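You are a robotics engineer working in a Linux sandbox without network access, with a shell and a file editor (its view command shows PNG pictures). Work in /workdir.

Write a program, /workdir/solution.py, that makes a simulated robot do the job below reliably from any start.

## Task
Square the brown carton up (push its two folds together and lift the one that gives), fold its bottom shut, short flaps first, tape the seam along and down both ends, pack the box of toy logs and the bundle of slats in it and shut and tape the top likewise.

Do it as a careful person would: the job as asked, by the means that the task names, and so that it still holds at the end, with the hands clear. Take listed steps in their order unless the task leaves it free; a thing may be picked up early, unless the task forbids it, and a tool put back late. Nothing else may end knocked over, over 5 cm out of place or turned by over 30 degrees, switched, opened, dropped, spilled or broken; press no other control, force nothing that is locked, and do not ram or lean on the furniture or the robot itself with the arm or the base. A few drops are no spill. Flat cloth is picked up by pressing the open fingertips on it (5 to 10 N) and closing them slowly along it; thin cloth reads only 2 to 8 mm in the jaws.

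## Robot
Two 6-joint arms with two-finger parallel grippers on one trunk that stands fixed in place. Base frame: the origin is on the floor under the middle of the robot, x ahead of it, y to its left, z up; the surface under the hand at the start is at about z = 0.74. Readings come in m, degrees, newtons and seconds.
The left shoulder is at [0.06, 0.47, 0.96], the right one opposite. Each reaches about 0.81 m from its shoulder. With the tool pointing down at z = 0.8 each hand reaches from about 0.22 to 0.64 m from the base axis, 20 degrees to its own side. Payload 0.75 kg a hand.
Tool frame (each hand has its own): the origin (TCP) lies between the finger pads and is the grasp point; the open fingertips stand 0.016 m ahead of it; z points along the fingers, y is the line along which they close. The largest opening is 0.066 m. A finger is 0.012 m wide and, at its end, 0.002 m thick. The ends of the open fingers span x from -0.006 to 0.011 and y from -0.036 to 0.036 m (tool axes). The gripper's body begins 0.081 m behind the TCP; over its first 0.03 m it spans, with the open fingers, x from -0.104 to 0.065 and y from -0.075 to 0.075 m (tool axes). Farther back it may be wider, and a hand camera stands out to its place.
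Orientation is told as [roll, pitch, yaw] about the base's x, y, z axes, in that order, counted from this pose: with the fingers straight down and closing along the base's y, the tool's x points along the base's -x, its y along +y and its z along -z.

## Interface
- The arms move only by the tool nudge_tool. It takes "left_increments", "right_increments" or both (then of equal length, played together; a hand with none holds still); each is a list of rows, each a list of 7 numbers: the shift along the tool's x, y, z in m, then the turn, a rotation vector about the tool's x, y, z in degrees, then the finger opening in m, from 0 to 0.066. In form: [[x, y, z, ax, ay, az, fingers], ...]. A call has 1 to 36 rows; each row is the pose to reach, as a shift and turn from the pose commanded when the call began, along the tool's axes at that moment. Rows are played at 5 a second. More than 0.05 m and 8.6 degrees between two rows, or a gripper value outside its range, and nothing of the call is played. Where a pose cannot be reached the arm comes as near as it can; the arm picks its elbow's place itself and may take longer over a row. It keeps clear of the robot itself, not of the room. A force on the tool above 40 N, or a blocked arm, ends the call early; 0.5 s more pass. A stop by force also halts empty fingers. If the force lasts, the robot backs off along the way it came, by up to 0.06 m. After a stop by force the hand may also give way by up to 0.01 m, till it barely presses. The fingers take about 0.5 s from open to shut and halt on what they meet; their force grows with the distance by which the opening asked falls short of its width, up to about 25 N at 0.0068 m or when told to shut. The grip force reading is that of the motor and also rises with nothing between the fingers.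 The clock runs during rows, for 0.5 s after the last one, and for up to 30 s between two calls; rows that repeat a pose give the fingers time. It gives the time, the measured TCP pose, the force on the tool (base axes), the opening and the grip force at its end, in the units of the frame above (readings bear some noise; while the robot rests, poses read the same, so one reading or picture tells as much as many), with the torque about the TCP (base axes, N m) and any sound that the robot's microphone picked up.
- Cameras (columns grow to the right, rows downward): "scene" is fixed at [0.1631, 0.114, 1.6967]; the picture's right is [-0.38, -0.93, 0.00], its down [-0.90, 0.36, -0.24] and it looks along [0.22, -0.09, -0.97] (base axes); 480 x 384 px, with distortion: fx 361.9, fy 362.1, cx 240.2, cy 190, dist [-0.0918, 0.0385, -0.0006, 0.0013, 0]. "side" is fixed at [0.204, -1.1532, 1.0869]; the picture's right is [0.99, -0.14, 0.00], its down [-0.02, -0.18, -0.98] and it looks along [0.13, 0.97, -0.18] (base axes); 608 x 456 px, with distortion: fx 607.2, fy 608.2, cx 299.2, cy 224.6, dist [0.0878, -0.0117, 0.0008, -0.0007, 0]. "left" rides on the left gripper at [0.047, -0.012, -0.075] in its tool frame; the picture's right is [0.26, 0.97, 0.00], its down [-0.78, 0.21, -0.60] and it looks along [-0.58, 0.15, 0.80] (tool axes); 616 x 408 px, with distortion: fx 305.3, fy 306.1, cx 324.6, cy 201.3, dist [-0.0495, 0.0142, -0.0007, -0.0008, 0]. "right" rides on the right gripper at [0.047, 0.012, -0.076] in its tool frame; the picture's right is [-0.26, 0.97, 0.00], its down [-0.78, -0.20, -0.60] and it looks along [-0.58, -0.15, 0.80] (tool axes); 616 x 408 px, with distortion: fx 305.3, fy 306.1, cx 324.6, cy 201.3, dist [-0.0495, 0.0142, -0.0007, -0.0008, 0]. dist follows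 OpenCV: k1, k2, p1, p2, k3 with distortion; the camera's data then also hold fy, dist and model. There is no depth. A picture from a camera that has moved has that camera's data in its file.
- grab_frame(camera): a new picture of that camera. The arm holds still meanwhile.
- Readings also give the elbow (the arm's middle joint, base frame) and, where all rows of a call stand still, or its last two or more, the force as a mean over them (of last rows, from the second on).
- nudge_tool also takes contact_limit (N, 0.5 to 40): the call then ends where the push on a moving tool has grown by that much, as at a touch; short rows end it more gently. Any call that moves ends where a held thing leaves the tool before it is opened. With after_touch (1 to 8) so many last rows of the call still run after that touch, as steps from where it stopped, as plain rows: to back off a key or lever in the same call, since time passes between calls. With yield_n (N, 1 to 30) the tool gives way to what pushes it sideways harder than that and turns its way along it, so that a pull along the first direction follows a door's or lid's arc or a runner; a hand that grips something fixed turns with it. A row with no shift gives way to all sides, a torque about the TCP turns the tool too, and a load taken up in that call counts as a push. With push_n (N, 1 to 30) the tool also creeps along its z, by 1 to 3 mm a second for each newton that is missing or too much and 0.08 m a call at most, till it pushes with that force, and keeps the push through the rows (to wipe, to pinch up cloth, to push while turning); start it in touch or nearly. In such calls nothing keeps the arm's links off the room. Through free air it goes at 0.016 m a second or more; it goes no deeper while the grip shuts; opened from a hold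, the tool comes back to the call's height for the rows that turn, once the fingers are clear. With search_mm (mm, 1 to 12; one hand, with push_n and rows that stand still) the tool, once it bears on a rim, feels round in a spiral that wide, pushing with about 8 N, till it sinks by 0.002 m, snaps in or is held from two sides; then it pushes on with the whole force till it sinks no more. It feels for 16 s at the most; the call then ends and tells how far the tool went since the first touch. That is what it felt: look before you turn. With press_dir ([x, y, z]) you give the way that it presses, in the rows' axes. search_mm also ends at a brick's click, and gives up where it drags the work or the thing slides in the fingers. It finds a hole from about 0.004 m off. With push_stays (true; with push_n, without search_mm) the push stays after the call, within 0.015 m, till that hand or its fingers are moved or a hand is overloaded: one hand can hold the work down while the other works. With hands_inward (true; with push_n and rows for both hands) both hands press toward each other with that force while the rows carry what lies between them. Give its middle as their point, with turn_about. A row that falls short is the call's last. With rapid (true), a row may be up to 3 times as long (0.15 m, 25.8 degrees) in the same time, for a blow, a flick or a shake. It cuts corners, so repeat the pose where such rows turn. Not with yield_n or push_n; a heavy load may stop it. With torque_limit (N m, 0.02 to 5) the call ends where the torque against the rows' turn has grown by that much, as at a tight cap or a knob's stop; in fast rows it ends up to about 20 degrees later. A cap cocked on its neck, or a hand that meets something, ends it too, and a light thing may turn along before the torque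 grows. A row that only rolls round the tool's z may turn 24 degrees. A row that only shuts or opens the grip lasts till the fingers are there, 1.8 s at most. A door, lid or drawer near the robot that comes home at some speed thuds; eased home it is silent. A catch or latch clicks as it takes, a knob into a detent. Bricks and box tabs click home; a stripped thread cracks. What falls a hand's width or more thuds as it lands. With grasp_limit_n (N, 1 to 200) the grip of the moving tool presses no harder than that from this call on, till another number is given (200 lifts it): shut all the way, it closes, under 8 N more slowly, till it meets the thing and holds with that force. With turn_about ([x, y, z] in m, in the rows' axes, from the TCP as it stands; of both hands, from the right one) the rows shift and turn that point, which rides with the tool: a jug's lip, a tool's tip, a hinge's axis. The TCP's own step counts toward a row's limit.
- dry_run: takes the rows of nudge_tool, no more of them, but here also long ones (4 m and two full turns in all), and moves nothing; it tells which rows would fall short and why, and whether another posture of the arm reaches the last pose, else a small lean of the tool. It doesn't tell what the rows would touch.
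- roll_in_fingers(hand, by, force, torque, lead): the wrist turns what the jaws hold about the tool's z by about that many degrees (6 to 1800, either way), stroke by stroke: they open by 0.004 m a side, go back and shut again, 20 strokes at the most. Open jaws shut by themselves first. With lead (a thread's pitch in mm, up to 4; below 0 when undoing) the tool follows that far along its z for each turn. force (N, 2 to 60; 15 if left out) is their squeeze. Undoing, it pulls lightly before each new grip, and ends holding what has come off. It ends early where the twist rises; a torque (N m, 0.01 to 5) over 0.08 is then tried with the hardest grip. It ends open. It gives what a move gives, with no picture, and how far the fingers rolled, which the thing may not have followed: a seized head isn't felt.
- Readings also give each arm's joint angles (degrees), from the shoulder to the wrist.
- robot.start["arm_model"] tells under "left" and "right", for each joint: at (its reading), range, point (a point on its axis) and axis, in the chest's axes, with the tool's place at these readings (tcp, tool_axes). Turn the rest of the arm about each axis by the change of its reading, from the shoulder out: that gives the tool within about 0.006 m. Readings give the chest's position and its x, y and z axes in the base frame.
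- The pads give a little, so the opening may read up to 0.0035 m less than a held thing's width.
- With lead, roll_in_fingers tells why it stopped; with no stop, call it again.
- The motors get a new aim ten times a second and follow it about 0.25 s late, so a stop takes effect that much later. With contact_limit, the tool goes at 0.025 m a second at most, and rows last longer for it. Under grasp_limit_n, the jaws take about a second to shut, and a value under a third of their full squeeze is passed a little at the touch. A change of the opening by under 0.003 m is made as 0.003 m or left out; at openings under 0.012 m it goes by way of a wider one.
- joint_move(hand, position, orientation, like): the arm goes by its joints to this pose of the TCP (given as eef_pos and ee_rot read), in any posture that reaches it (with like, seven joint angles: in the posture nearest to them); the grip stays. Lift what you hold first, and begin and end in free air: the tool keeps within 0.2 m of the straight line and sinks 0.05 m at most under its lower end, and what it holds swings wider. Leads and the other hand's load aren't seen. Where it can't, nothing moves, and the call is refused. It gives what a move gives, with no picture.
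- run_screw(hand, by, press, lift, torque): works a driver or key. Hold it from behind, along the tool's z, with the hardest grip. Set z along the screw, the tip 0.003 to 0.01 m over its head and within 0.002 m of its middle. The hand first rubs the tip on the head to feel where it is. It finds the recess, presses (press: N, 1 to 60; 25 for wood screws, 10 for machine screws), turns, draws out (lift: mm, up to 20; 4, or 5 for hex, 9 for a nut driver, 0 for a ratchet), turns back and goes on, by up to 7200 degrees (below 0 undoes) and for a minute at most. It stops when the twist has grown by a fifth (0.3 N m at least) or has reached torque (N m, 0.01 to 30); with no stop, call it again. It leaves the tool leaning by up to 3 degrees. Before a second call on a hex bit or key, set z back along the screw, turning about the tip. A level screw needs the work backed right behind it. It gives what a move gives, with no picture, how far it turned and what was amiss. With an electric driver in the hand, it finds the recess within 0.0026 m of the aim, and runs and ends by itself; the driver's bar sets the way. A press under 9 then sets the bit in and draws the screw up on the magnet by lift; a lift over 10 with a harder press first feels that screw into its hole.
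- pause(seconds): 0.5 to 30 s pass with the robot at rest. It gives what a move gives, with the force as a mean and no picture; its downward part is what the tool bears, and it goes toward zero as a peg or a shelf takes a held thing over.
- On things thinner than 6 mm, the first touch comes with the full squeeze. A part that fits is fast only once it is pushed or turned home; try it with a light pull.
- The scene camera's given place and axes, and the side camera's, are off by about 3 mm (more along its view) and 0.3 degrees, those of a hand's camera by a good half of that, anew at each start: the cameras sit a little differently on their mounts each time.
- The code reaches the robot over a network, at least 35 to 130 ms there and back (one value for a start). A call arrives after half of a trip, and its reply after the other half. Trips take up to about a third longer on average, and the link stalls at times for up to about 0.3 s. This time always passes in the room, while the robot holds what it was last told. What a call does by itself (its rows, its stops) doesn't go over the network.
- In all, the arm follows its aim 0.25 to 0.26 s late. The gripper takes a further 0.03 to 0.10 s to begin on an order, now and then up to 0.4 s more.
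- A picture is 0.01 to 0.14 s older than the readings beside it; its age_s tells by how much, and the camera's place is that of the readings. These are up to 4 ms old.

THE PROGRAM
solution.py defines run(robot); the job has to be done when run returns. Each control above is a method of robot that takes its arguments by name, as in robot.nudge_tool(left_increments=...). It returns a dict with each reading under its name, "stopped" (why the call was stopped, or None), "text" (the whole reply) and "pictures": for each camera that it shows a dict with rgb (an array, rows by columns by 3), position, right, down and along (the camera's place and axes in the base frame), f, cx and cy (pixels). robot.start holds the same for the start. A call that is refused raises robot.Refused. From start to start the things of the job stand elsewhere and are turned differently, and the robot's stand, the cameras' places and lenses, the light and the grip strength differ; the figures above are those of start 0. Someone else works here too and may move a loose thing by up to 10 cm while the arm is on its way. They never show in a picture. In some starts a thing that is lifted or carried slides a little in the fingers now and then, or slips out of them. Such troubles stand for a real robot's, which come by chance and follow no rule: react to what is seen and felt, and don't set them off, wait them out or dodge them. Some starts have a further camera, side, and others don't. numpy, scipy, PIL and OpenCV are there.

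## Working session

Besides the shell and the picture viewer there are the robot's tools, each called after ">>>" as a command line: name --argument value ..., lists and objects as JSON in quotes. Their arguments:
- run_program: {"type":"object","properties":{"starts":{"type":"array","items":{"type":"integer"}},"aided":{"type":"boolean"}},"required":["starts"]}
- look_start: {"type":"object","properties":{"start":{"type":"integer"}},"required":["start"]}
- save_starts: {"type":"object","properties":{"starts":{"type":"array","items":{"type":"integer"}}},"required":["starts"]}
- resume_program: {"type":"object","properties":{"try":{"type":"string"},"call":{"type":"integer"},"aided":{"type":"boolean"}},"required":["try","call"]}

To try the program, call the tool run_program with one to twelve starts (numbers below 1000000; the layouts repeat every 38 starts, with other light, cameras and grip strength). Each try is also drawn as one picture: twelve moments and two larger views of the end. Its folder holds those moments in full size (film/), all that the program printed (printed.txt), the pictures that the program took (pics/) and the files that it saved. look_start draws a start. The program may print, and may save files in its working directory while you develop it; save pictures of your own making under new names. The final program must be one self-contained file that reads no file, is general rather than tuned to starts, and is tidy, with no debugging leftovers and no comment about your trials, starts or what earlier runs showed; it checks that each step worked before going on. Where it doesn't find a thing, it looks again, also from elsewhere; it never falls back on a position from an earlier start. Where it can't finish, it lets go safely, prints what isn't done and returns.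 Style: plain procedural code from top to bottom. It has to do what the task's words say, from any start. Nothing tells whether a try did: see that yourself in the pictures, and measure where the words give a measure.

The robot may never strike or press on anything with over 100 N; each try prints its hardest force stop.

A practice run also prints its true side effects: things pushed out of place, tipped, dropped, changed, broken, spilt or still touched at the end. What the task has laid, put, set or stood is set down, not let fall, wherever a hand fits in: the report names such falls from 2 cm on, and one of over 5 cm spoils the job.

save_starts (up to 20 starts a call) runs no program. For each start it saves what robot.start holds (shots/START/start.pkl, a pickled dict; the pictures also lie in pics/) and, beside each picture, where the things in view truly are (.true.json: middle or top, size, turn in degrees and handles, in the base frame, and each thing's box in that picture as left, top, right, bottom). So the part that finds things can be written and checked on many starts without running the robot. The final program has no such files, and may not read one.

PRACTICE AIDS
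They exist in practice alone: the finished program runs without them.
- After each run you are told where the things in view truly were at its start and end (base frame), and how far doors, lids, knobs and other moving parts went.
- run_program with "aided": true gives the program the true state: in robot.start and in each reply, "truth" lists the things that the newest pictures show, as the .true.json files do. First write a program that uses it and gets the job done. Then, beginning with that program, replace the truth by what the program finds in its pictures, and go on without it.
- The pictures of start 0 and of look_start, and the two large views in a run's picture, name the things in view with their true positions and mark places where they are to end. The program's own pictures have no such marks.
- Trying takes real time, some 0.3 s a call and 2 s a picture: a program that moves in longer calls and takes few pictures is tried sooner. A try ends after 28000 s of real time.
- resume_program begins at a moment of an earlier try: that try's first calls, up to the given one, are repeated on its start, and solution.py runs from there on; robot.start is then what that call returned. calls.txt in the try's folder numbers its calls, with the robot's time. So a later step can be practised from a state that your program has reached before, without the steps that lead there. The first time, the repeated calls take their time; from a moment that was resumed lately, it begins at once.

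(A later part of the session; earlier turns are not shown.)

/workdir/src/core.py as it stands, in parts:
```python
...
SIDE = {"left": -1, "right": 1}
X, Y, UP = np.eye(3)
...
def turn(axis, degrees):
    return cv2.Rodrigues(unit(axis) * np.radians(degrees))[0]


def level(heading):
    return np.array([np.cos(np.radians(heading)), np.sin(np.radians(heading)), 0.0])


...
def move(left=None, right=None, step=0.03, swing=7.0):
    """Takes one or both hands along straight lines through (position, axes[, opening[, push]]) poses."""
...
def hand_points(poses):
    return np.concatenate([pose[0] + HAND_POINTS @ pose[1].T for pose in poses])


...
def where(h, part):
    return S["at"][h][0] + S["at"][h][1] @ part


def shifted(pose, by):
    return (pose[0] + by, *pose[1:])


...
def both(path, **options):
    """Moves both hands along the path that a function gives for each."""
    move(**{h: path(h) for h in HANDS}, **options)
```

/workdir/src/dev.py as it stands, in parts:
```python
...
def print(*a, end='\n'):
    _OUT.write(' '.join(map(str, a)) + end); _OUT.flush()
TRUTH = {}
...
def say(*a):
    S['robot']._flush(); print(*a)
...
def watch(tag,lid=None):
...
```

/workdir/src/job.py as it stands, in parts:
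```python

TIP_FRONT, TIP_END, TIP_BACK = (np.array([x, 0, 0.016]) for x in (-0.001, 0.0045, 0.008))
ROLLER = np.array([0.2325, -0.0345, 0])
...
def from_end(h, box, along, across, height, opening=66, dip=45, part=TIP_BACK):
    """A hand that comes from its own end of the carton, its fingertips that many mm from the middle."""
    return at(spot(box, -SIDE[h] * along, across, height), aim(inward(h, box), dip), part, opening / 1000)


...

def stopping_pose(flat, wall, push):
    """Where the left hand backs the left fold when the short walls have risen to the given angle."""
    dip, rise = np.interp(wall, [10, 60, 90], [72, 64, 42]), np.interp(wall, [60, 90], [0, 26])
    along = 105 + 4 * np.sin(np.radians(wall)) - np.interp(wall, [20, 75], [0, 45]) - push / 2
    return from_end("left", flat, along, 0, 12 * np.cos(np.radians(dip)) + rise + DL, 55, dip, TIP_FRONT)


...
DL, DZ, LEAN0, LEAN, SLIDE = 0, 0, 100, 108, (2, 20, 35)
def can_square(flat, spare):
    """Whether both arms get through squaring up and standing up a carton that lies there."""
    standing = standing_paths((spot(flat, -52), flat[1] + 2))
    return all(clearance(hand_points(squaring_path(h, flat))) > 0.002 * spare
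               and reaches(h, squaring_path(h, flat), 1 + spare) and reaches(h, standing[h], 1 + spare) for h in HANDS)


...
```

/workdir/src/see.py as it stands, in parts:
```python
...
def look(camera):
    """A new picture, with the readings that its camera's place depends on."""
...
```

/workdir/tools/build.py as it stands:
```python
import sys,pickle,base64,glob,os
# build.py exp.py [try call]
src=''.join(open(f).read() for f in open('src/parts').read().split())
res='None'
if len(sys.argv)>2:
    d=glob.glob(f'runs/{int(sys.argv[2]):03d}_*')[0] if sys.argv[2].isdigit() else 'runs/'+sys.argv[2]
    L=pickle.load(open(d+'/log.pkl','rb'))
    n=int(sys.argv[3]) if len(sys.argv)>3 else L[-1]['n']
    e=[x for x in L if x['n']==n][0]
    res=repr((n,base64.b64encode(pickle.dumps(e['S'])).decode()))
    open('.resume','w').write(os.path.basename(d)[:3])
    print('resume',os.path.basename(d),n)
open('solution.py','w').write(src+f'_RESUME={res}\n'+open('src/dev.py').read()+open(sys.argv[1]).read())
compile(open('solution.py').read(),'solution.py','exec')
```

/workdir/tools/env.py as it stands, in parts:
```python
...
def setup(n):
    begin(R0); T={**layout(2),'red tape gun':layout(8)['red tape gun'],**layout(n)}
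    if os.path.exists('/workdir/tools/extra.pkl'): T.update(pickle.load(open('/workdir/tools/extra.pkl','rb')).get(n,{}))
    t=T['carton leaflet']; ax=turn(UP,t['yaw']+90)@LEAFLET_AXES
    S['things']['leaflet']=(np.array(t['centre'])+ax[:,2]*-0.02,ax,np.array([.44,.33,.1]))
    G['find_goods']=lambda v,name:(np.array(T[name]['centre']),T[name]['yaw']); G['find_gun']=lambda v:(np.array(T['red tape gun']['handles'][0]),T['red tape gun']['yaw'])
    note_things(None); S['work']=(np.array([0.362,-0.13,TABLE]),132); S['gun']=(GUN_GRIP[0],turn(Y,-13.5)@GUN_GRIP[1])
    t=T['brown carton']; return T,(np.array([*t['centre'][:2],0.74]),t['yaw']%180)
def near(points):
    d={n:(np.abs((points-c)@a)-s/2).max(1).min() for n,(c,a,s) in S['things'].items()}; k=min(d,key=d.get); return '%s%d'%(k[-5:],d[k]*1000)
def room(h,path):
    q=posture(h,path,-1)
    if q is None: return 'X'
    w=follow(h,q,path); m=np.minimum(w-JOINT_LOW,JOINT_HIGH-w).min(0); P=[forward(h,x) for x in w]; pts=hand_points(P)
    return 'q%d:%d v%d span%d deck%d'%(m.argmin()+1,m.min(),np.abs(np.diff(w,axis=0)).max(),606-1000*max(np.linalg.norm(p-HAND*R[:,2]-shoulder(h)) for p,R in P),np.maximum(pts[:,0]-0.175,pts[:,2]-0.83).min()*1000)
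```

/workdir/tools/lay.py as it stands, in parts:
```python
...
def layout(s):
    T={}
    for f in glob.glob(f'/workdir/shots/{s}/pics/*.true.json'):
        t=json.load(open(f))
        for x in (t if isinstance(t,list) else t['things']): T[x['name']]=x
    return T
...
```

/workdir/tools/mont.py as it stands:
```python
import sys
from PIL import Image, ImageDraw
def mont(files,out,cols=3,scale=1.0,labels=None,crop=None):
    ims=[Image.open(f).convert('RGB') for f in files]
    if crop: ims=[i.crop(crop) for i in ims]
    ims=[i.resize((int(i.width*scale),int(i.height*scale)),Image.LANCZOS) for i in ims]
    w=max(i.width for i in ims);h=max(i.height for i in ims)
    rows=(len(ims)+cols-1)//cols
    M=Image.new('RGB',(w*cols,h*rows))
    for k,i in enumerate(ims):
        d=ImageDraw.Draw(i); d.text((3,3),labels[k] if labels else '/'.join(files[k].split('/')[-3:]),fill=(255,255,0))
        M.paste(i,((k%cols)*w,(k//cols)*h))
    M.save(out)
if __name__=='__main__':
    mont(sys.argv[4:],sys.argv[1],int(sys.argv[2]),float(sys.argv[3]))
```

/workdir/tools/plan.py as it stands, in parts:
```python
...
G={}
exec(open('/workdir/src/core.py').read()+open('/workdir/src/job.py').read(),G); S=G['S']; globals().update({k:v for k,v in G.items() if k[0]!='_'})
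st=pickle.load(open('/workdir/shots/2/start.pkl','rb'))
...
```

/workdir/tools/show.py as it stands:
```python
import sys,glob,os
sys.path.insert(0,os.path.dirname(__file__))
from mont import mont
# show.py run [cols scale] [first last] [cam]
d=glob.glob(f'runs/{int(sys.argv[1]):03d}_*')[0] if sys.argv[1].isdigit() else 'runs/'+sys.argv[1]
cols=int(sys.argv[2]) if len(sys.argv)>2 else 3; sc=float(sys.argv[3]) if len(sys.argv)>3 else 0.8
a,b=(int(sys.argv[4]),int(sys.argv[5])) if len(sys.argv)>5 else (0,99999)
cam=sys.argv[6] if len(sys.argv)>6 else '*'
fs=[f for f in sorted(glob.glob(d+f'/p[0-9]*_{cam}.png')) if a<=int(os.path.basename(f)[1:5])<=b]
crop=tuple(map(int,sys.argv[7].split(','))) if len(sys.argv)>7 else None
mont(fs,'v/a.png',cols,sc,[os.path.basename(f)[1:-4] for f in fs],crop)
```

>>> resume_program --try "067_start5" --call 34 --aided true

```text
start 5: the program ran to its end; ended at 156 s after 114 calls; force stops 0; side effects: none; picture: runs/077_start5/film.png
truly, at the start (base frame, m): brown carton middle [0.414, -0.074, 0.742], turned -90.0 degrees; box of toy logs middle [0.32, 0.132, 0.761], turned 108.0 degrees; brown carton inside top [0.375, -0.074, 0.813], turned -90.0 degrees; bundle of slats middle [0.465, 0.156, 0.755], turned -12.0 degrees; brown carton back bottom flap middle [0.334, -0.214, 0.751], turned to 0.0 degrees (shut 90.0, open 0.0); brown carton front bottom flap middle [0.333, -0.074, 0.742], turned to 0.0 degrees (shut 90.0, open 0.0); brown carton right bottom flap middle [0.338, -0.249, 0.744], turned to -0.0 degrees (shut 90.0, open 0.0); brown carton back wall middle [0.416, -0.213, 0.751], turned to 178.0 degrees (shut 90.0, open 0.0); brown carton left bottom flap middle [0.337, -0.039, 0.748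], turned to 0.0 degrees (shut 90.0, open 0.0); brown carton right wall middle [0.416, -0.249, 0.744], turned to 2.0 degrees (shut 90.0, open 0.0); brown carton left wall middle [0.414, -0.038, 0.748], turned to 2.0 degrees (shut 90.0, open 0.0); brown carton back top flap middle [0.497, -0.213, 0.751], turned to 0.0 degrees (shut 90.0, open 0.0); brown carton right top flap middle [0.493, -0.248, 0.744], turned to -0.0 degrees (shut 90.0, open 0.0); brown carton front top flap middle [0.496, -0.073, 0.742], turned to 0.0 degrees (shut 90.0, open 0.0); brown carton left top flap middle [0.491, -0.038, 0.748], turned to 0.0 degrees (shut 90.0, open 0.0); red tape gun middle [0.442, -0.448, 0.769], turned 11.0 degrees
truly, at the end (base frame, m): brown carton middle [0.418, -0.136, 0.742], turned -91.0 degrees; box of toy logs middle [0.32, 0.135, 0.761], turned 108.0 degrees; brown carton inside top [0.378, -0.136, 0.813], turned -91.0 degrees; bundle of slats middle [0.465, 0.156, 0.755], turned -12.0 degrees; red tape gun middle [0.481, -0.476, 0.769], turned 1.0 degrees; brown carton left wall middle [0.418, -0.101, 0.748], turned to 2.0 degrees (shut 90.0, open 0.0); brown carton right wall middle [0.416, -0.311, 0.744], turned to 2.0 degrees (shut 90.0, open 0.0); brown carton left bottom flap middle [0.341, -0.1, 0.748], turned to -0.0 degrees (shut 90.0, open 0.0); brown carton left top flap middle [0.496, -0.102, 0.748], turned to 0.0 degrees (shut 90.0, open 0.0); brown carton right bottom flap middle [0.339, -0.31, 0.744], turned to 0.3 degrees (shut 90.0, open 0.0); brown carton back wall middle [0.417, -0.276, 0.751], turned to 178.0 degrees (shut 90.0, open 0.0); brown carton right top flap middle [0.494, -0.312, 0.744], turned to 0.0 degrees (shut 90.0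, open 0.0); brown carton back bottom flap middle [0.335, -0.275, 0.751], turned to 0.0 degrees (shut 90.0, open 0.0); brown carton front bottom flap middle [0.337, -0.135, 0.742], turned to 0.4 degrees (shut 90.0, open 0.0); brown carton back top flap middle [0.498, -0.277, 0.751], turned to 0.0 degrees (shut 90.0, open 0.0); brown carton front top flap middle [0.499, -0.137, 0.742], turned to 0.0 degrees (shut 90.0, open 0.0)
truly, parts that move: brown carton back bottom flap turns from 90 (shut) to 0 (open) degrees: 0 at the start, 0 to 0 on the way, 0 at the end; brown carton front bottom flap turns from 90 (shut) to 0 (open) degrees: 0 at the start, 0 to 0.4 on the way, 0.4 at the end; brown carton right bottom flap turns from 90 (shut) to 0 (open) degrees: -0 at the start, -0 to 0.3 on the way, 0.3 at the end; brown carton back wall turns from 90 (shut) to 0 (open) degrees: 178 at the start, 169.9 to 178 on the way, 178 at the end; brown carton left bottom flap turns from 90 (shut) to 0 (open) degrees: 0 at the start, 0 to 0 on the way, -0 at the end; brown carton right wall turns from 90 (shut) to 0 (open) degrees: 2 at the start, 2 to 10.1 on the way, 2 at the end; brown carton left wall turns from 90 (shut) to 0 (open) degrees: 2 at the start, 2 to 10.1 on the way, 2 at the end; brown carton back top flap turns from 90 (shut) to 0 (open) degrees: 0 at the start, 0 to 0 on the way, 0 at the end
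```

```bash
cd /workdir; grep -v "^#" runs/077_start5/log.txt
```

```text
(72, 0, -1) (50, 0, -1) [5.4, 18.1] D347.3 | p10 w2.0 D338.6 F12,9 | p14 w2.0 D334.5 F14,9
(60, 0, -1) (50, 0, -1) [7.5, 14.7] D346.4 | p10 w2.0 D338.1 F12,8 | p14 w2.0 D334.6 F12,8
(50, 90, -1) (50, 0, -1) [3.5, 18.7] D346.8 | p10 w2.0 D337.7 F11,8
(72, 180, -1) (50, 0, -1) [5.3, 20.1] D346.5 | p10 w2.0 D337.1 F13,8
(72, 180, -1) (60, 0, -1) [5.1, 5.3] D349.5 | p10 w2.0 D348.9 F20,12 | p14 w2.4 D348.7 F24,13 | p18 w9.8 D347.7 F28,14
(72, 180, -1) (75, 0, 1) [5.3, 5.3] D349.4 | p10 w2.0 D349.1 F22,10 | p14 w2.0 D349.1 F25,11 | p18 w2.6 D349.1 F26,12 | p22 w9.7 D348.1 F30,14
(72, 180, -1) (95, 0, 1) [5.1, 0.6] D354.3 | p10 w2.0 D353.3 F21,11 | p14 w2.0 D353.2 F27,13 | p18 w2.0 D353.2 F32,18 | p22 w2.0 D353.4 F37,20 | p26 w2.0 D353.2 F40,23
(72, 180, -1) (58, 180, -1) [5.1, 7.4] D349.7 | p10 w2.0 D349.6 F21,12 | p14 w2.0 D349.6 F24,11 | p18 w6.4 D348.7 F29,14 | p22 w10.1 D347.7 F30,16
```

```bash
cd /workdir; python3 - <<'EOF'
s=open('src/job.py').read()
a=s.index('def stopping_pose'); b=s.index('def can_square')
new='''def stopping_pose(flat, wall):
    """Where the left hand backs the left fold when the short walls have risen to the given angle."""
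    dip, rise = np.interp(wall, [10, 60, 90], [72, 64, 42]), np.interp(wall, [60, 90], [0, 26])
    along = 103 + 4 * np.sin(np.radians(wall)) - np.interp(wall, [20, 75], [0, 45])
    return from_end("left", flat, along, 0, 12 * np.cos(np.radians(dip)) + rise - 1, 55, dip, TIP_FRONT)


def lifting_pose(flat, wall):
    """Where the right hand has the right fold; its fingers lean over it and slide down it to pin the carton's foot."""
    dip = np.interp(wall, [20, 90, 138], [63, LEAN, LEAN2])
    below = np.interp(wall, [20, 90, 138], SLIDE) * level(max(wall, dip + 27))
    along, height, _ = [103 + np.interp(wall, [20, 75], [0, 45]), 4, 0] + turn(UP, wall) @ [140, -4, 0] - below
    return from_end("right", flat, along, 0, height, 55, dip, TIP_FRONT)


def folding_pose(h, flat, wall, newtons=0, gap=0):
    inwards = SIDE[h] * level(flat[1])
    pose = stopping_pose(flat, wall) if h == "left" else lifting_pose(flat, wall)
    return (*shifted(pose, -inwards * gap / 1000), newtons * inwards)


def squaring_path(h, flat):
    path = [folding_pose(h, flat, *state) for state in [(2, 0, 15), (20,), (60,), (90,)] + [(138,)] * (h == "right")]
    return [shifted(path[0], UP * 0.1), *path]


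LEAN, LEAN2, SLIDE = 85, 85, (0, 20, 35)
'''
s=s[:a]+new+s[b:]
s=s.replace("(-0.001, 0.0045, 0.008)","(-0.003, 0.0045, 0.008)")
open('src/job.py','w').write(s)
EOF
cat > exp/j2.py <<'EOF'
def D(): return np.linalg.norm(where('left',TIP_FRONT)-where('right',TIP_FRONT))*1000
def experiment():
    global WATCH
    WATCH='scene'
    look('scene'); look('left'); look('right')
    t=TRUTH['brown carton']; flat=(np.array([*t['centre'][:2],0.74]),t['yaw']%180)
    both(lambda h: shifted(folding_pose(h, flat, 2, 0, 15), UP * 0.02))
    for states in (((2, 0, 15),(2, 0)), ((2, 12),), ((12, 15),),((20, 15),), ((30, 10), (45, 5), (60, 3)), ((75, 2), (90, 2))):
        both(lambda h: [folding_pose(h, flat, *state) for state in states], step=0.005)
        watch(str(states[-1])); say('D %.1f'%D(), (where('left',TIP_FRONT)[2]*1000-740).round(1),(where('right',TIP_FRONT)[2]*1000-740).round(1))
        if states[-1][0]==20 and D()>346: return
    move(left=from_end("left", flat, 145, 0, 170, 66, 45), step=0.02)
    watch('b')
    for walls in ((100,), (110,120), (130, 138)):
        move(right=[folding_pose('right',flat, wall) for wall in walls], step=0.005)
        watch(str(walls))
    move(right=[folding_pose('right',flat, wall,0, 10) for wall in (130,110,90,80)], step=0.008)
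    watch('back')
    move(right=shifted(folding_pose('right',flat,80,0,30),UP*0.06), step=0.02)
    watch('end')
EOF
python3 tools/build.py exp/j2.py 067_start5 34
```

```text
resume 067_start5 34
```

>>> resume_program --try "067_start5" --call 34 --aided true

```text
start 5: the program ran to its end; ended at 72 s after 28 calls; force stops 0; side effects: none; picture: runs/078_start5/film.png
truly, at the start (base frame, m): brown carton middle [0.414, -0.074, 0.742], turned -90.0 degrees; box of toy logs middle [0.32, 0.132, 0.761], turned 108.0 degrees; brown carton inside top [0.375, -0.074, 0.813], turned -90.0 degrees; bundle of slats middle [0.465, 0.156, 0.755], turned -12.0 degrees; brown carton back bottom flap middle [0.334, -0.214, 0.751], turned to 0.0 degrees (shut 90.0, open 0.0); brown carton front bottom flap middle [0.333, -0.074, 0.742], turned to 0.0 degrees (shut 90.0, open 0.0); brown carton right bottom flap middle [0.338, -0.249, 0.744], turned to -0.0 degrees (shut 90.0, open 0.0); brown carton back wall middle [0.416, -0.213, 0.751], turned to 178.0 degrees (shut 90.0, open 0.0); brown carton left bottom flap middle [0.337, -0.039, 0.748], turned to 0.0 degrees (shut 90.0, open 0.0); brown carton right wall middle [0.416, -0.249, 0.744], turned to 2.0 degrees (shut 90.0, open 0.0); brown carton left wall middle [0.414, -0.038, 0.748], turned to 2.0 degrees (shut 90.0, open 0.0); brown carton back top flap middle [0.497, -0.213, 0.751], turned to 0.0 degrees (shut 90.0, open 0.0); brown carton right top flap middle [0.493, -0.248, 0.744], turned to -0.0 degrees (shut 90.0, open 0.0); brown carton front top flap middle [0.496, -0.073, 0.742], turned to 0.0 degrees (shut 90.0, open 0.0); brown carton left top flap middle [0.491, -0.038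, 0.748], turned to 0.0 degrees (shut 90.0, open 0.0); red tape gun middle [0.442, -0.448, 0.769], turned 11.0 degrees
truly, at the end (base frame, m): brown carton middle [0.408, -0.223, 0.742], turned -89.0 degrees; box of toy logs middle [0.32, 0.132, 0.761], turned 108.0 degrees; brown carton inside top [0.368, -0.223, 0.813], turned -89.0 degrees; bundle of slats middle [0.465, 0.156, 0.755], turned -12.0 degrees; brown carton back wall middle [0.408, -0.237, 0.885], turned to 95.8 degrees (shut 90.0, open 0.0); brown carton back top flap middle [0.489, -0.236, 0.885], turned to 0.0 degrees (shut 90.0, open 0.0); brown carton back bottom flap middle [0.327, -0.238, 0.885], turned to 0.0 degrees (shut 90.0, open 0.0); brown carton right wall middle [0.409, -0.337, 0.813], turned to 84.2 degrees (shut 90.0, open 0.0); brown carton right top flap middle [0.487, -0.336, 0.813], turned to -0.0 degrees (shut 90.0, open 0.0); brown carton right bottom flap middle [0.332, -0.337, 0.813], turned to -0.0 degrees (shut 90.0, open 0.0); brown carton left wall middle [0.407, -0.123, 0.814], turned to 84.2 degrees (shut 90.0, open 0.0); brown carton left top flap middle [0.485, -0.122, 0.814], turned to -0.0 degrees (shut 90.0, open 0.0); brown carton front top flap middle [0.489, -0.222, 0.742], turned to 0.1 degrees (shut 90.0, open 0.0); brown carton left bottom flap middle [0.33, -0.124, 0.814], turned to -0.0 degrees (shut 90.0, open 0.0); brown carton front bottom flap middle [0.327, -0.224, 0.742], turned to 0.6 degrees (shut 90.0, open 0.0); red tape gun middle [0.444, -0.455, 0.769], turned 8.0 degrees
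truly, parts that move: brown carton back bottom flap turns from 90 (shut) to 0 (open) degrees: 0 at the start, 0 to 0 on the way, 0 at the end; brown carton front bottom flap turns from 90 (shut) to 0 (open) degrees: 0 at the start, 0 to 0.6 on the way, 0.6 at the end; brown carton right bottom flap turns from 90 (shut) to 0 (open) degrees: -0 at the start, -0 to -0 on the way, -0 at the end; brown carton back wall turns from 90 (shut) to 0 (open) degrees: 178 at the start, 45 to 178 on the way, 95.8 at the end; brown carton left bottom flap turns from 90 (shut) to 0 (open) degrees: 0 at the start, 0 to 0 on the way, -0 at the end; brown carton right wall turns from 90 (shut) to 0 (open) degrees: 2 at the start, 2 to 135.1 on the way, 84.2 at the end; brown carton left wall turns from 90 (shut) to 0 (open) degrees: 2 at the start, 2 to 135.1 on the way, 84.2 at the end; brown carton back top flap turns from 90 (shut) to 0 (open) degrees: 0 at the start, 0 to 0 on the way, 0 at the end
```

```bash
cd /workdir; cat runs/078_start5/log.txt | sed 's/bb=0 fb=0 lb=0 rb=-0//'
```

```text
#38 t45 | l [413 53 776] e[-1 1 -1] a0.2 F[2 -1 4] w55.9 | r [412 -342 780] e[-2 0 2] a0.2 F[2 0 4] w55.9
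#39 t47 | l [419 40 760] e[5 3 3] a0.3 F[-8 12 8] w55.9 | r [415 -327 758] e[1 0 1] a0.1 F[-5 -4 4] w55.9
  pic 40 (2, 0)  lw=2 | C[ 415 -144  746] y91
D 349.4 5.3 5.5
#41 t48 | l [418 39 760] e[4 2 3] a0.2 F[-8 19 3] w55.7 | r [417 -328 758] e[3 -1 0] a0.8 F[-7 -11  3] w55.9
  pic 42 (2, 12)  lw=2 | C[ 414 -145  746] y90
D 348.6 5.2 5.3
#43 t49 | l [418 38 760] e[4 1 3] a0.6 F[12 1 1] w55.7 | r [413 -325 780] e[-1 -1 -2] a0.3 F[4 -12 -6] w55.9
  pic 44 (12, 15)  lw=10 | C[ 412 -144  756] y89
D 346.7 5.5 27.4
#45 t51 | l [417 39 760] e[3 0 2] a0.3 F[10 2 -3] w55.7 | r [416 -320 801] e[2 0 0] a0.4 F[-1 -13 -6] w55.9
  pic 46 (20, 15)  lw=19 | C[ 412 -141  766] y89
D 343.8 5.4 48.3
#47 t55 | l [420 14 760] e[6 5 3] a0.9 F[-7 17 8] w55.9 | r [417 -296 871] e[3 -3 4] a0.8 F[0 -6 -2] w55.9
  pic 48 (60, 3)  lw=55 | C[ 413 -144  802] y89
D 312.7 7.2 116.0
#49 t58 | l [418 11 774] e[4 10 -8] a1.2 F[8 -1 -8] w55.9 | r [419 -236 898] e[5 2 16] a2.1 F[-8 -9 17] w56.1
  pic 50 (90, 2)  lw=88 | C[ 413 -118  824] y90
D 257.0 25.6 142.1
#51 t60 | l [415 77 924] e[1 0 -3] a0.3 F[6 -4 -4] w63.9
  pic 52 b  lw=80 | C[ 413 -115  812] y90
#53 t62 | r [419 -210 900] e[5 5 23] a2.9 F[-7 -6 22] w56.1
  pic 54 (100,)  lw=91 | C[ 413 -102  814] y90
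#55 t65 | r [418 -157 890] e[4 18 32] a4.9 F[-5 3 24] w55.9
  pic 56 (110, 120)  lw=114 | C[413 -74 808] y90
#57 t67 | r [421 -148 861] e[7 3 28] a3.3 F[-10 -14 26] w54.3
  pic 58 (130, 138)  lw=135 | C[416 -89 793] y90
#59 t71 | r [414 -268 884] e[0 3 4] a0.9 F[7 6 3] w53.8
  pic 60 back bb=0 fb=1 lb=0 rb=-0 lw=118 | C[ 408 -190  806] y91
#61 t72 | r [414 -290 940] e[0 1 -1] a0.1 F[1 2 -5] w53.8
  pic 62 end bb=0 fb=1 lb=-0 rb=-0 lw=84 | C[ 408 -230  814] y91
```

```bash
cd /workdir; python3 - <<'EOF'
s=open('src/job.py').read()
a=s.index('def stopping_pose'); b=s.index('def can_square')
new='''def folding_pose(h, flat, wall, squeeze=0, press=0, gap=0):
    """Where a hand has its fold when the short walls have risen to the given angle.

    The left hand backs its fold near the table. The right fingertips sit in the notch of theirs and press along the
    wall, which keeps the carton's foot from sliding."""
    cos, sin, _ = level(wall)
    slide = np.interp(wall, [20, 75], [0, 45])
    if h == "left":
        dip = np.interp(wall, [10, 60, 90], [72, 64, 42])
        along, height = 103 + 4 * sin - slide, 12 * level(dip)[0] - 1 + np.interp(wall, [60, 90], [0, 26])
    else:
        dip = np.interp(wall, [20, 90, 138], [DIP0, 70, 80])
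        along, height = 103 + 140 * cos + 3 * sin + slide, 140 * sin + np.interp(wall, [12, 45], [0, 2])
    inwards = SIDE[h] * level(flat[1])
    return (*from_end(h, flat, along + gap, 0, height, 55, dip, TIP_FRONT),
            squeeze * inwards + (h == "right") * press * (cos * inwards - sin * UP))


def squaring_path(h, flat):
    path = [folding_pose(h, flat, 2, gap=12), *(folding_pose(h, flat, wall) for wall in (20, 60, 90, 138)[:5 - (h == "left") * 2])]
    return [shifted(path[0], UP * 0.1), *path]


DIP0 = 63
'''
s=s[:a]+new+s[b:]
open('src/job.py','w').write(s)
EOF
cat tools/env.py; cat tools/fake.py; cat tools/lay.py | head -40
```

```text
import sys,pickle,os,numpy as np
sys.path.insert(0,'/workdir/tools')
from lay import layout
np.set_printoptions(precision=3,suppress=True,linewidth=200)
G=globals()
exec(''.join(open('/workdir/'+f).read() for f in open('/workdir/src/parts').read().split()))
class R0: start=pickle.load(open('/workdir/shots/2/start.pkl','rb'))
def setup(n):
    begin(R0); T={**layout(2),'red tape gun':layout(8)['red tape gun'],**layout(n)}
    if os.path.exists('/workdir/tools/extra.pkl'): T.update(pickle.load(open('/workdir/tools/extra.pkl','rb')).get(n,{}))
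    t=T['carton leaflet']; ax=turn(UP,t['yaw']+90)@LEAFLET_AXES
    S['things']['leaflet']=(np.array(t['centre'])+ax[:,2]*-0.02,ax,np.array([.44,.33,.1]))
    G['find_goods']=lambda v,name:(np.array(T[name]['centre']),T[name]['yaw']); G['find_gun']=lambda v:(np.array(T['red tape gun']['handles'][0]),T['red tape gun']['yaw'])
    note_things(None); S['work']=(np.array([0.362,-0.13,TABLE]),132); S['gun']=(GUN_GRIP[0],turn(Y,-13.5)@GUN_GRIP[1])
    t=T['brown carton']; return T,(np.array([*t['centre'][:2],0.74]),t['yaw']%180)
def near(points):
    d={n:(np.abs((points-c)@a)-s/2).max(1).min() for n,(c,a,s) in S['things'].items()}; k=min(d,key=d.get); return '%s%d'%(k[-5:],d[k]*1000)
def room(h,path):
    q=posture(h,path,-1)
    if q is None: return 'X'
    w=follow(h,q,path); m=np.minimum(w-JOINT_LOW,JOINT_HIGH-w).min(0); P=[forward(h,x) for x in w]; pts=hand_points(P)
    return 'q%d:%d v%d span%d deck%d'%(m.argmin()+1,m.min(),np.abs(np.diff(w,axis=0)).max(),606-1000*max(np.linalg.norm(p-HAND*R[:,2]-shoulder(h)) for p,R in P),np.maximum(pts[:,0]-0.175,pts[:,2]-0.83).min()*1000)
"""kinematic stand-in: runs solution.py's job with idealised finders on the layouts given"""
import sys,os,pickle,numpy as np
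sys.path.insert(0,"/workdir/tools"); from lay import layout
from scipy.spatial.transform import Rotation as Rot
src=open('solution.py').read(); D='/tmp/fake'+''.join(sys.argv[1:2]); os.makedirs(D,exist_ok=True); os.chdir(D)
def one(n):
    st=pickle.load(open(f'/workdir/shots/{n}/start.pkl','rb')); G={}; exec(compile(src,'solution.py','exec'),G); S=G['S']; msg=[]
    T={**layout(2),'red tape gun':layout(8)['red tape gun'],**layout(n)}; T.update(pickle.load(open('/workdir/tools/extra.pkl','rb')).get(n,{}) if os.path.exists('/workdir/tools/extra.pkl') else {})
    class Ref(Exception): pass
    class F:
        Refused=Ref; start=st; t=0
        def rep(s,**new):
            r=dict(time_s=s.t,stopped=None,text='')
            for h in G['HANDS']:
                if h in new: q=new[h][0]; q=q+G['sag'](h,q); w=new[h][1]
                else: q=S['joints'][h]; w=S['width'][h]
                if w==0 and h=='right': w=0.022
                p,R=G['forward'](h,q)
                r.update({h+'_eef_pos':p,h+'_ee_rot':Rot.from_matrix(R@G['TOOL_DOWN']).as_euler('xyz',degrees=True),h+'_joint angles':np.insert(q,2,0),h+'_ft_force':np.zeros(3),h+'_gripper_width':w,'heard':'rip, snap'})
            return r
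        def nudge_tool(s,**k):
            new={}
            for h in G['HANDS']:
                if h+'_increments' in k:
                    p,R=S['sent'][h]; q=S['joints'][h]; last=np.zeros(7); rows=np.array(k[h+'_increments'])
                    for r in rows:
                        if np.linalg.norm(r[:3]-last[:3])>0.05 or (Rot.from_rotvec(last[3:6],degrees=True).inv()*Rot.from_rotvec(r[3:6],degrees=True)).magnitude()>np.radians(8.6): msg.append(f'ROW TOO LONG {h}')
                        last=r; m=G['inverse'](h,p+R@r[:3],R@Rot.from_rotvec(r[3:6],degrees=True).as_matrix(),q)
                        if np.abs(m-q).max()>30: msg.append(f"fast {h[0]} {who()} {np.abs(m-q).max():.0f}")
                        q=m
                    new[h]=(q,r[6])
            s.t+=0.2*len(rows)+0.6; return s.rep(**new)
        def joint_move(s,hand,position,orientation,like):
            if who() not in('calibrate','stand_up','survey','turn_over','slide_to_work'): msg.append(f"swing {hand[0]} {who()} {np.abs(np.delete(like,2)-S['joints'][hand]).max():.0f}")
            s.t+=2; return s.rep(**{hand:(G['inverse'](hand,np.array(position),Rot.from_euler('xyz',orientation,degrees=True).as_matrix()@G['TOOL_DOWN'],np.delete(like,2)),S['width'][hand])})
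        def grab_frame(s,camera): return dict(pictures={camera:st['pictures'][camera]})
    def who():
        import inspect
        return [f.function for f in inspect.stack(0) if f.filename=='solution.py' and f.function not in('f','play','move','both','jump','swing_to','get_ready','carry','roll','roll_aloft','glide')][0]
    def fit(v):
        S['_cal']=(0,{}); t=T['carton leaflet']; ax=G['turn'](G['UP'],t['yaw']+90)@G['LEAFLET_AXES']
        S['things']['leaflet']=(np.array(t['centre'])+ax[:,2]*-0.02,ax,np.array([.44,.33,.1])); return True
    def fc(v,shape,guess=None):
        if shape=='flat': t=T['brown carton']; return np.array([*t['centre'][:2],0.74]),t['yaw']%180
        if shape=='lying' and 'tube' not in T: T['tube']=(G['spot'](guess,-5),guess[1]+2)
        return T['tube'] if shape=='lying' else G['raised'](guess,0.74)
    df,dg=G['drag_flat'],G['drag_goods']
    def drag_flat(a,b): msg.append(f"DRAG flat {G['mm'](b[0]-a[0])[:2]} {b[1]-a[1]:.0f}"); df(a,b); T['brown carton']=dict(centre=b[0],yaw=b[1])
    def drag_goods(n,t,w):
        mv=G['move']; P=[]
        def rec(*a,**k): mv(*a,**k); P.append(S['cmd']['left'][0])
        G['move']=rec; dg(n,t,w); G['move']=mv; d=(P[-2]-P[-3])*[1,1,0]
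        msg.append(f"DRAG {n[-5:]} {G['mm'](d[:2])}"); G['TRUTH'][n]=dict(G['TRUTH'][n],centre=t[0]+d)
    g,R=G['GUN_GRIP']
    G.update(fit_errors=fit,find_carton=fc,drag_flat=drag_flat,drag_goods=drag_goods,watch=lambda*a:None,gun_in_hand=lambda:(g,G['turn'](G['Y'],-13.5)@R))
    G['cv2']=type('c',(),dict(vars(G['cv2']),imwrite=lambda*a:0))
    G['TRUTH'].update(T); G['TRUTH']['_new']=[]
    f=F(); G['run'](f); t=open('log.txt').read()
    print(n,'t%.0f'%f.t,[l for l in t.split('\n') if l.startswith('==')][-1:] if 'Traceback' in t else 'ok',t[t.index('Traceback'):][-(700 if len(sys.argv)==2 else 90):] if 'Traceback' in t else '',*dict.fromkeys(msg),sep='; ')
for n in sys.argv[1:] or range(38): one(int(n))
import json,glob,numpy as np
def layout(s):
    T={}
    for f in glob.glob(f'/workdir/shots/{s}/pics/*.true.json'):
        t=json.load(open(f))
        for x in (t if isinstance(t,list) else t['things']): T[x['name']]=x
    return T
if __name__=='__main__':
    for s in range(38):
        T=layout(s); f=lambda n:'%4d %4d %4d'%(T[n]['centre'][0]*1000,T[n]['centre'][1]*1000,T[n]['yaw']) if n in T else ' '*14
        print('%2d'%s,'|'.join(f(n) for n in ('brown carton','box of toy logs','bundle of slats','red tape gun','carton leaflet')),[n for n in T if not n.startswith(('brown','box of toy','bundle of sl','red tape','carton leaf'))])
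```

```bash
cd /workdir; sed -i 's/\[:5 - (h == "left") \* 2\]/[:4 - (h == "left")]/' src/job.py; cat > /tmp/t1.py <<'EOF'
import sys; sys.path.insert(0,'/workdir/tools')
exec(open('/workdir/tools/env.py').read())
for n in range(38):
    if 'brown carton' not in layout(n): continue
    T,flat=setup(n); o='%2d %s %3d'%(n,(flat[0][:2]*1000).round(),flat[1])+(' ' if 'red tape gun' in layout(n) else '*')
    for DIP0 in (63,68,75):
        o+=' | '+near(hand_points(squaring_path('right',flat)))
    o+=' || '+near(hand_points(squaring_path('left',flat)))+' '+room('right',squaring_path('right',flat))+' '+str(can_square(flat,0))
    print(o)
EOF
python3 /tmp/t1.py
```

```text
 0 [377. -25.]  95* |  roll11 |  roll12 |  roll20 ||  logs4 q2:35 v4 span114 deck130 True
 1 [351. -58.]  96* | andle9 | andle18 |  roll29 ||  logs4 q2:42 v4 span154 deck105 True
 2 [437. -10.]  90  |  roll0 |  roll8 |  roll17 || slats16 q2:26 v5 span68 deck186 True
 3 [437. -60.]  90* |  roll0 |  roll8 |  roll17 ||  logs23 q2:33 v4 span101 deck186 True
 4 [465. -77.]  75  | andle9 | andle18 |  roll20 ||  logs26 q2:34 v5 span106 deck132 False
 5 [414. -74.]  90  |  roll0 |  roll8 |  roll20 ||  logs21 q2:38 v4 span127 deck163 True
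 6 [366. -28.]  97  | andle9 | andle18 |  roll20 ||  logs4 q2:37 v4 span121 deck120 True
 7 [ 453. -109.]  79  | andle9 | andle18 | andle30 || slats20 q2:38 v4 span130 deck141 False
 8 [390. -14.]  89  |  roll18 |  roll24 |  roll32 || slats73 q2:33 v5 span103 deck134 True
 9 [470. -34.]  97  |  roll-10 |  roll-8 |  roll-4 || slats16 q2:22 v4 span51 deck224 False
10 [487. -60.]  90* |  roll0 |  roll8 |  roll17 || slats19 q2:25 v5 span63 deck236 True
12 [437. -60.]  90  |  roll0 |  roll8 |  roll17 ||  logs32 q2:33 v4 span101 deck186 True
13 [422. -73.] 101  |  roll0 |  roll8 |  roll20 ||  logs4 q2:33 v3 span107 deck180 True
15 [370.   5.] 117* |  roll28 |  roll32 |  roll40 ||  logs4 q2:24 v3 span69 deck144 False
16 [379. -50.]  89  |  roll18 |  roll24 |  roll32 ||  logs4 q2:39 v4 span137 deck123 True
17 [366. -71.] 120  |  roll0 |  roll8 |  roll20 ||  logs26 q2:26 v3 span117 deck144 True
18 [428. -45.]  63* | andle31 | andle35 | andle43 || slats10 q2:36 v8 span119 deck44 True
19 [445. -86.] 104  |  roll0 |  roll8 |  roll18 ||  logs24 q2:28 v3 span93 deck205 True
20 [474. -14.]  73* |  roll18 |  roll24 |  roll32 ||  logs7 q2:24 v7 span59 deck131 True
21 [409. -95.]  68  | andle9 | andle18 | andle30 || slats28 q3:32 v10 span164 deck47 True
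22 [ 394. -119.]  95  |  roll1 |  roll1 |  roll0 ||  logs14 q2:41 v4 span164 deck147 True
23 [459.  27.]  95  |  roll0 |  roll8 |  roll20 || slats15 q2:13 v8 span21 deck212 True
24 [437. -60.]  90  |  roll0 |  roll8 |  roll17 || slats16 q2:33 v4 span101 deck186 True
26 [437. -60.]  90* |  roll0 |  roll8 |  roll17 ||  logs10 q2:33 v4 span101 deck186 True
27 [371. -78.]  88  | andle10 | andle18 | andle30 ||  logs15 q2:44 v4 span163 deck109 True
28 [379. -77.]  89  | andle20 | andle25 | andle33 ||  logs4 q2:42 v4 span156 deck123 True
30 [470.  -3.]  76  |  roll3 |  roll6 |  roll12 || slats16 q2:23 v8 span52 deck143 True
31 [437. -60.]  90  |  roll0 |  roll8 |  roll17 ||  logs4 q2:33 v4 span101 deck186 True
33 [422. -94.]  69  | andle9 | andle18 | andle30 ||  logs4 q3:36 v8 span153 deck59 True
34 [448. -68.]  89* |  roll0 |  roll6 |  roll9 || slats16 q2:33 v4 span99 deck192 True
35 [416. -83.]  95  |  roll0 |  roll6 |  roll9 ||  logs4 q2:37 v4 span126 deck169 True
36 [437.  40.]  90* |  roll32 |  roll40 |  roll48 ||  logs4 q2:17 v8 span32 deck186 True
```

```bash
cd /workdir; tail -32 runs/067_start4/log.txt | cut -c1-420 | head -16; echo; grep -n "==\|FIND\|!!" runs/067_start33/log.txt | cut -c1-150 | tail -32
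```

```text
     bt=-17 ft=-16 lw=92 | C[365 -88 787] y116
#250 t429 | l [300 46 813] e[-1 0 1] a0.2 F[-4 6 4] w0.0 | r [427 -219 816] e[-1 0 2] a0.2 F[1 0 2] w66.0
#251 t431 | l [312 21 813] e[-1 1 0] a0.5 F[-7 12 6] w0.0 | r [418 -198 813] e[2 -5 -1] a0.8 F[12 0 -5] w66.0
#252 t434 | l [279 -50 810] e[-3 1 -2] a0.5 F[-4 11 6] w0.0 | r [446 -224 814] e[2 -2 0] a0.8 F[-9 -4 2] w66.0
  pic 253 turned bt=-17 ft=-16 lw=92 | C[ 358 -134  787] y136
#254 t436 | l [264 -33 813] e[0 0 0] a0.0 F[4 -8 -7] w0.0 | r [464 -244 815] e[0 0 0] a0.1 F[-12 -2  3] w66.0 left hand out of reach, approached as far as the arm can: row 6 (row 6: the arm would meet the robot's body; short by 0.004 m and 0.0 degrees)
!!  left hand out of reach, approached as far as the arm can: row 6 (row 6: the arm would meet the robot's body; short by 0.004 m and 0.0 degrees)
Traceback (most recent call last):
  File "solution.py", line 994, in run
    start(); experiment()
             ~~~~~~~~~~^^
  File "solution.py", line 1093, in experiment
    box=step(slide_to_work,'splayed',box,0.832)
  File "solution.py", line 1072, in step
    try: return f(*a)
                ~^^^^

17:== square_up
18:  FIND flat pics 27-29
22:  FIND flat pics 32-34
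34:  FIND lying pics 45-47
36:== stand_up
40:  FIND lying pics 51-53
51:  FIND standing pics 63-65
53:== slide_to_work
54:== close_side
57:  FIND standing pics 68-70
78:  FIND sealed pics 90-91
126:  FIND sealed pics 144-146
128:== turn_over
133:  FIND sealed pics 151-153
145:  FIND open pics 164-166
147:== splay_flaps
150:  FIND open pics 169-171
158:  FIND splayed pics 178-180
160:== pack
178:  FIND splayed pics 206-208 logs[ 374 -104  768  115    0]
180:== pack
198:  FIND splayed pics 234-236 slats[ 378 -109  804  -65    0]
200:== slide_to_work
204:  FIND splayed pics 240-242
215:  FIND splayed pics 252-254 logs[ 374 -154  768  134    0] slats[ 379 -158  804  -45    0]
217:== close_side
220:  FIND splayed pics 257-259
241:  FIND shut pics 279-280 logs[ 369 -154  768  133    0] slats[ 374 -158  804  -47    0]
287:  FIND shut pics 331-333 logs[371 -61 768 104   0] slats[373 -66 804 -77   0]
```

```bash
cd /workdir; sed -n 217,290p runs/067_start33/log.txt | cut -c1-200 | sed 's/ lw=9[0-9]//'
```

```text
== close_side
#255 t456 | l [246 -24 960] e[1 0 1] a0.5 F[-1 8 0] w56.7
#256 t458 | r [481 -260 961] e[1 -1 2] a0.3 F[-13 -4 -2] w55.9
  FIND splayed pics 257-259
     bt=-18 ft=-17 | C[ 362 -142  787] y135
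#260 t460 | l [262 -42 899] e[-1 0 0] a0.3 F[-3 8 2] w56.7 | r [462 -241 900] e[0 -1 1] a0.2 F[1 -1 3] w55.9
#261 t464 | l [302 -80 847] e[1 -1 1] a0.5 F[2 -7 12] w56.7 | r [425 -201 846] e[0 2 0] a0.6 F[-7 -2 10] w55.9
  pic 262 short bt=-18 ft=-17 lt=97 rt=96 | C[ 363 -143  787] y136
#263 t467 | l [264 -43 899] e[0 -1 1] a0.2 F[3 -10 -4] w56.7 | r [462 -241 900] e[0 0 1] a0.2 F[-11 -2  0] w55.9
#264 t470 | l [346 -37 878] e[0 1 -1] a0.4 F[-3 8 3] w63.7 | r [380 -246 878] e[0 0 -1] a0.2 F[2 0 3] w65.9
#265 t472 | l [345 -48 860] e[3 0 7] a3.5 F[-1 8 26] w64.3 | r [384 -232 859] e[1 3 6] a3.0 F[-6 -4 28] w64.0
#266 t476 | l [324 -68 860] e[2 -1 4] a2.0 F[5 -12 22] w51.3 | r [399 -214 858] e[-5 2 2] a2.2 F[-11 -4 28] w49.4
  pic 267 rolled bt=59 ft=56 lt=97 rt=97 | C[ 360 -145  787] y135
#268 t479 | r [404 -231 860] e[-5 3 -1] a1.0 F[5 4 3] w65.1
  pic 269 out bt=64 ft=59 lt=97 rt=89 | C[ 360 -145  787] y134
#270 t481 | r [406 -233 840] e[-3 1 -1] a1.6 F[4 -1 28] w65.3
#271 t483 | l [322 -48 861] e[5 1 0] a0.7 F[-2 8 6] w64.8
  pic 272 out bt=90 ft=61 lt=90 rt=90 | C[ 358 -140  787] y134
#273 t485 | l [318 -49 842] e[2 0 1] a0.4 F[-5 12 18] w64.0
  pic 274 down bt=90 ft=90 lt=90 rt=90 | C[ 358 -140  787] y134
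#275 t492 | l [326 -87 899] e[0 1 0] a0.3 F[-4 11 1] w63.7
#276 t494 | l [325 -93 854] e[4 2 2] a0.4 F[-6 21 22] w63.7
#277 t497 | r [480 -301 930] e[-1 1 1] a0.4 F[-11 -2 -2] w64.3
#278 t500 | r [461 -360 1152] e[1 0 2] a0.3 F[0 0 -4] w64.3
  FIND shut pics 279-280 logs[ 369 -154  768  133    0] slats[ 374 -158  804  -47    0]
     bt=90 ft=90 lt=90 rt=90 | C[ 358 -141  787] y134
#281 t501 | r [461 -361 1154] e[1 -1 4] a0.4 F[-1 1 -4] w64.3
#282 t504 | r [379 -461 935] e[0 0 -3] a0.6 F[8 3 -1] w64.3
#285 t505 | r [379 -462 935] e[0 -1 -3] a0.5 F[7 3 -1] w64.3
#286 t508 | r [385 -449 759] e[2 0 1] a0.3 F[-4 0 6] w64.3
#287 t510 | r [387 -449 759] e[4 0 1] a0.6 F[-2 0 6] w21.6
#288 t515 | r [380 -460 1037] e[1 1 -1] a0.4 F[3  1 -10] w21.6
#289 t521 | r [567 -342 1055] e[0 0 -3] a0.4 F[0 0 -1] w21.6
  gun pry -0.1 piv 0.5 [ 37  -1 -15]
#292 t524 | r [585 -356 899] e[0 0 -1] a0.6 F[-10  1 -3] w21.6
  pic 293 roller [-145   -2  -42] read [-145    0  -42] lean -48 pry -0 piv 0 bt=90 ft=90 lt=90 rt=90 | C[ 358 -142  787] y134
  gun pry -0.4 piv 0.4 [ 37  -1 -15]
#296 t526 | r [564 -338 902] e[4 -8 2] a1.7 F[14 -6 -7] w21.9 heard: rip
  pic 297 roller [-121    0  -46] read [-119    0  -42] lean -45 pry 1 piv -0 bt=90 ft=90 lt=90 rt=90 | C[ 358 -143  787] y134
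#298 t531 | r [542 -310 992] e[1 0 0] a0.2 F[13 0 -5] w21.9
  pic 299 roller [-114    2   11] read [-109    1   17] lean -33 pry 2 piv -0 bt=90 ft=90 lt=90 rt=90 | C[ 358 -143  787] y134
#300 t539 | r [440 -208 1029] e[10 -14 10] a7.7 F[12 -7 -2] w28.1 heard: snap, rip
#301 t540 | r [434 -198 1028] e[14 -15 10] a8.4 F[16 -6 0] w30.5
  pic 302 roller [-117  -11   -5] read [-51   4   0] lean 15 pry 18 piv 7 bt=90 ft=90 lt=90 rt=90 | C[ 358 -143  787] y134
#303 t544 | l [373 -74 893] e[-2 -2 2] a0.3 F[-10 11  1] w0.0 heard: rip
#304 t547 | l [375 -78 857] e[0 -5 25] a2.6 F[-2 4 19] w0.0
#305 t551 | r [354 -114 1023] e[0 0 4] a0.7 F[-5 -6 -5] w20.8
  pic 306 roller [ 93 -44   1] read [91  2  2] lean -11 pry -1 piv 13 bt=53 ft=84 lt=89 rt=90 | C[372 -53 787] y104
#307 t559 | r [239  7 1008] e[1 0 0] a1.0 F[1 -10 -5] w20.8
#308 t564 | r [177 72 948] e[0 1 0] a1.2 F[1 -14 -2] w20.8
  pic 309 roller [119 -46  -9] read [118   1  -2] lean 62 pry -2 piv 13 bt=54 ft=85 lt=89 rt=90 | C[372 -53 787] y104
  gun pry -1.8 piv 13.5 [ 24  -1 -14]
#312 t567 | r [183 64 903] e[0 0 0] a0.8 F[0 1 0] w20.8
  pic 313 roller [107 -47 -52] read [106   0 -45] lean 63 pry -2 piv 13 bt=54 ft=85 lt=89 rt=90 | C[372 -53 787] y104
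#314 t571 | r [189 58 901] e[1 -1 -3] a0.5 F[0 -7 -1] w20.8
  pic 315 roller [ 99 -49 -54] read [ 98  -1 -47] lean 63 pry -2 piv 14 bt=54 ft=86 lt=89 rt=90 | C[372 -53 787] y104
#316 t577 | r [247 -2 978] e[0 1 1] a1.1 F[0 12 -6] w20.8
  pic 317 roller [115 -46 -47] read [111   1 -43] lean 27 pry -2 piv 13 bt=54 ft=86 lt=89 rt=90 | C[372 -53 787] y104
#318 t580 | r [260 -16 1083] e[0 0 1] a0.5 F[2 2 -9] w20.8
  pic 319 roller [147 -46  49] read [141   1  51] lean 12 pry -2 piv 13 bt=54 ft=86 lt=89 rt=90 | C[372 -53 787] y104
#320 t585 | r [556 -326 1096] e[1 -1 -1] a0.4 F[-10  1 -7] w20.8
#321 t589 | l [240 -16 972] e[2 -1 1] a0.1 F[3 -10 -2] w65.9
#322 t595 | r [380 -461 1034] e[0 1 0] a0.3 F[9 3 -2] w20.8
  gun pry -2.4 piv 2.7 [ 27   1 -19]
#325 t596 | r [371 -455 1029] e[0 0 -1] a0.5 F[6 4 -4] w20.8
#326 t600 | r [374 -447 790] e[0 0 -1] a0.1 F[-4 0 4] w20.8
#327 t602 | r [375 -447 754] e[2 0 1] a0.4 F[-2 0 5] w20.8
#328 t606 | r [372 -456 931] e[0 -1 0] a0.3 F[2 -2 -6] w65.9
#329 t608 | r [461 -362 1150] e[1 -2 0] a0.3 F[-10 -1 -7] w65.9
#330 t611 | l [360 220 1179] e[0 0 -1] a0.2 F[-8 6 -9] w65.9
  FIND shut pics 331-333 logs[371 -61 768 104   0] slats[373 -66 804 -77   0]
     bt=51 ft=52 lt=88 rt=88 | C[372 -50 787] y104
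DONE
```

```bash
cd /workdir; python3 tools/show.py 067_start33 5 0.9 280 331 scene 130,60,480,330
```

```text
(no output)
```

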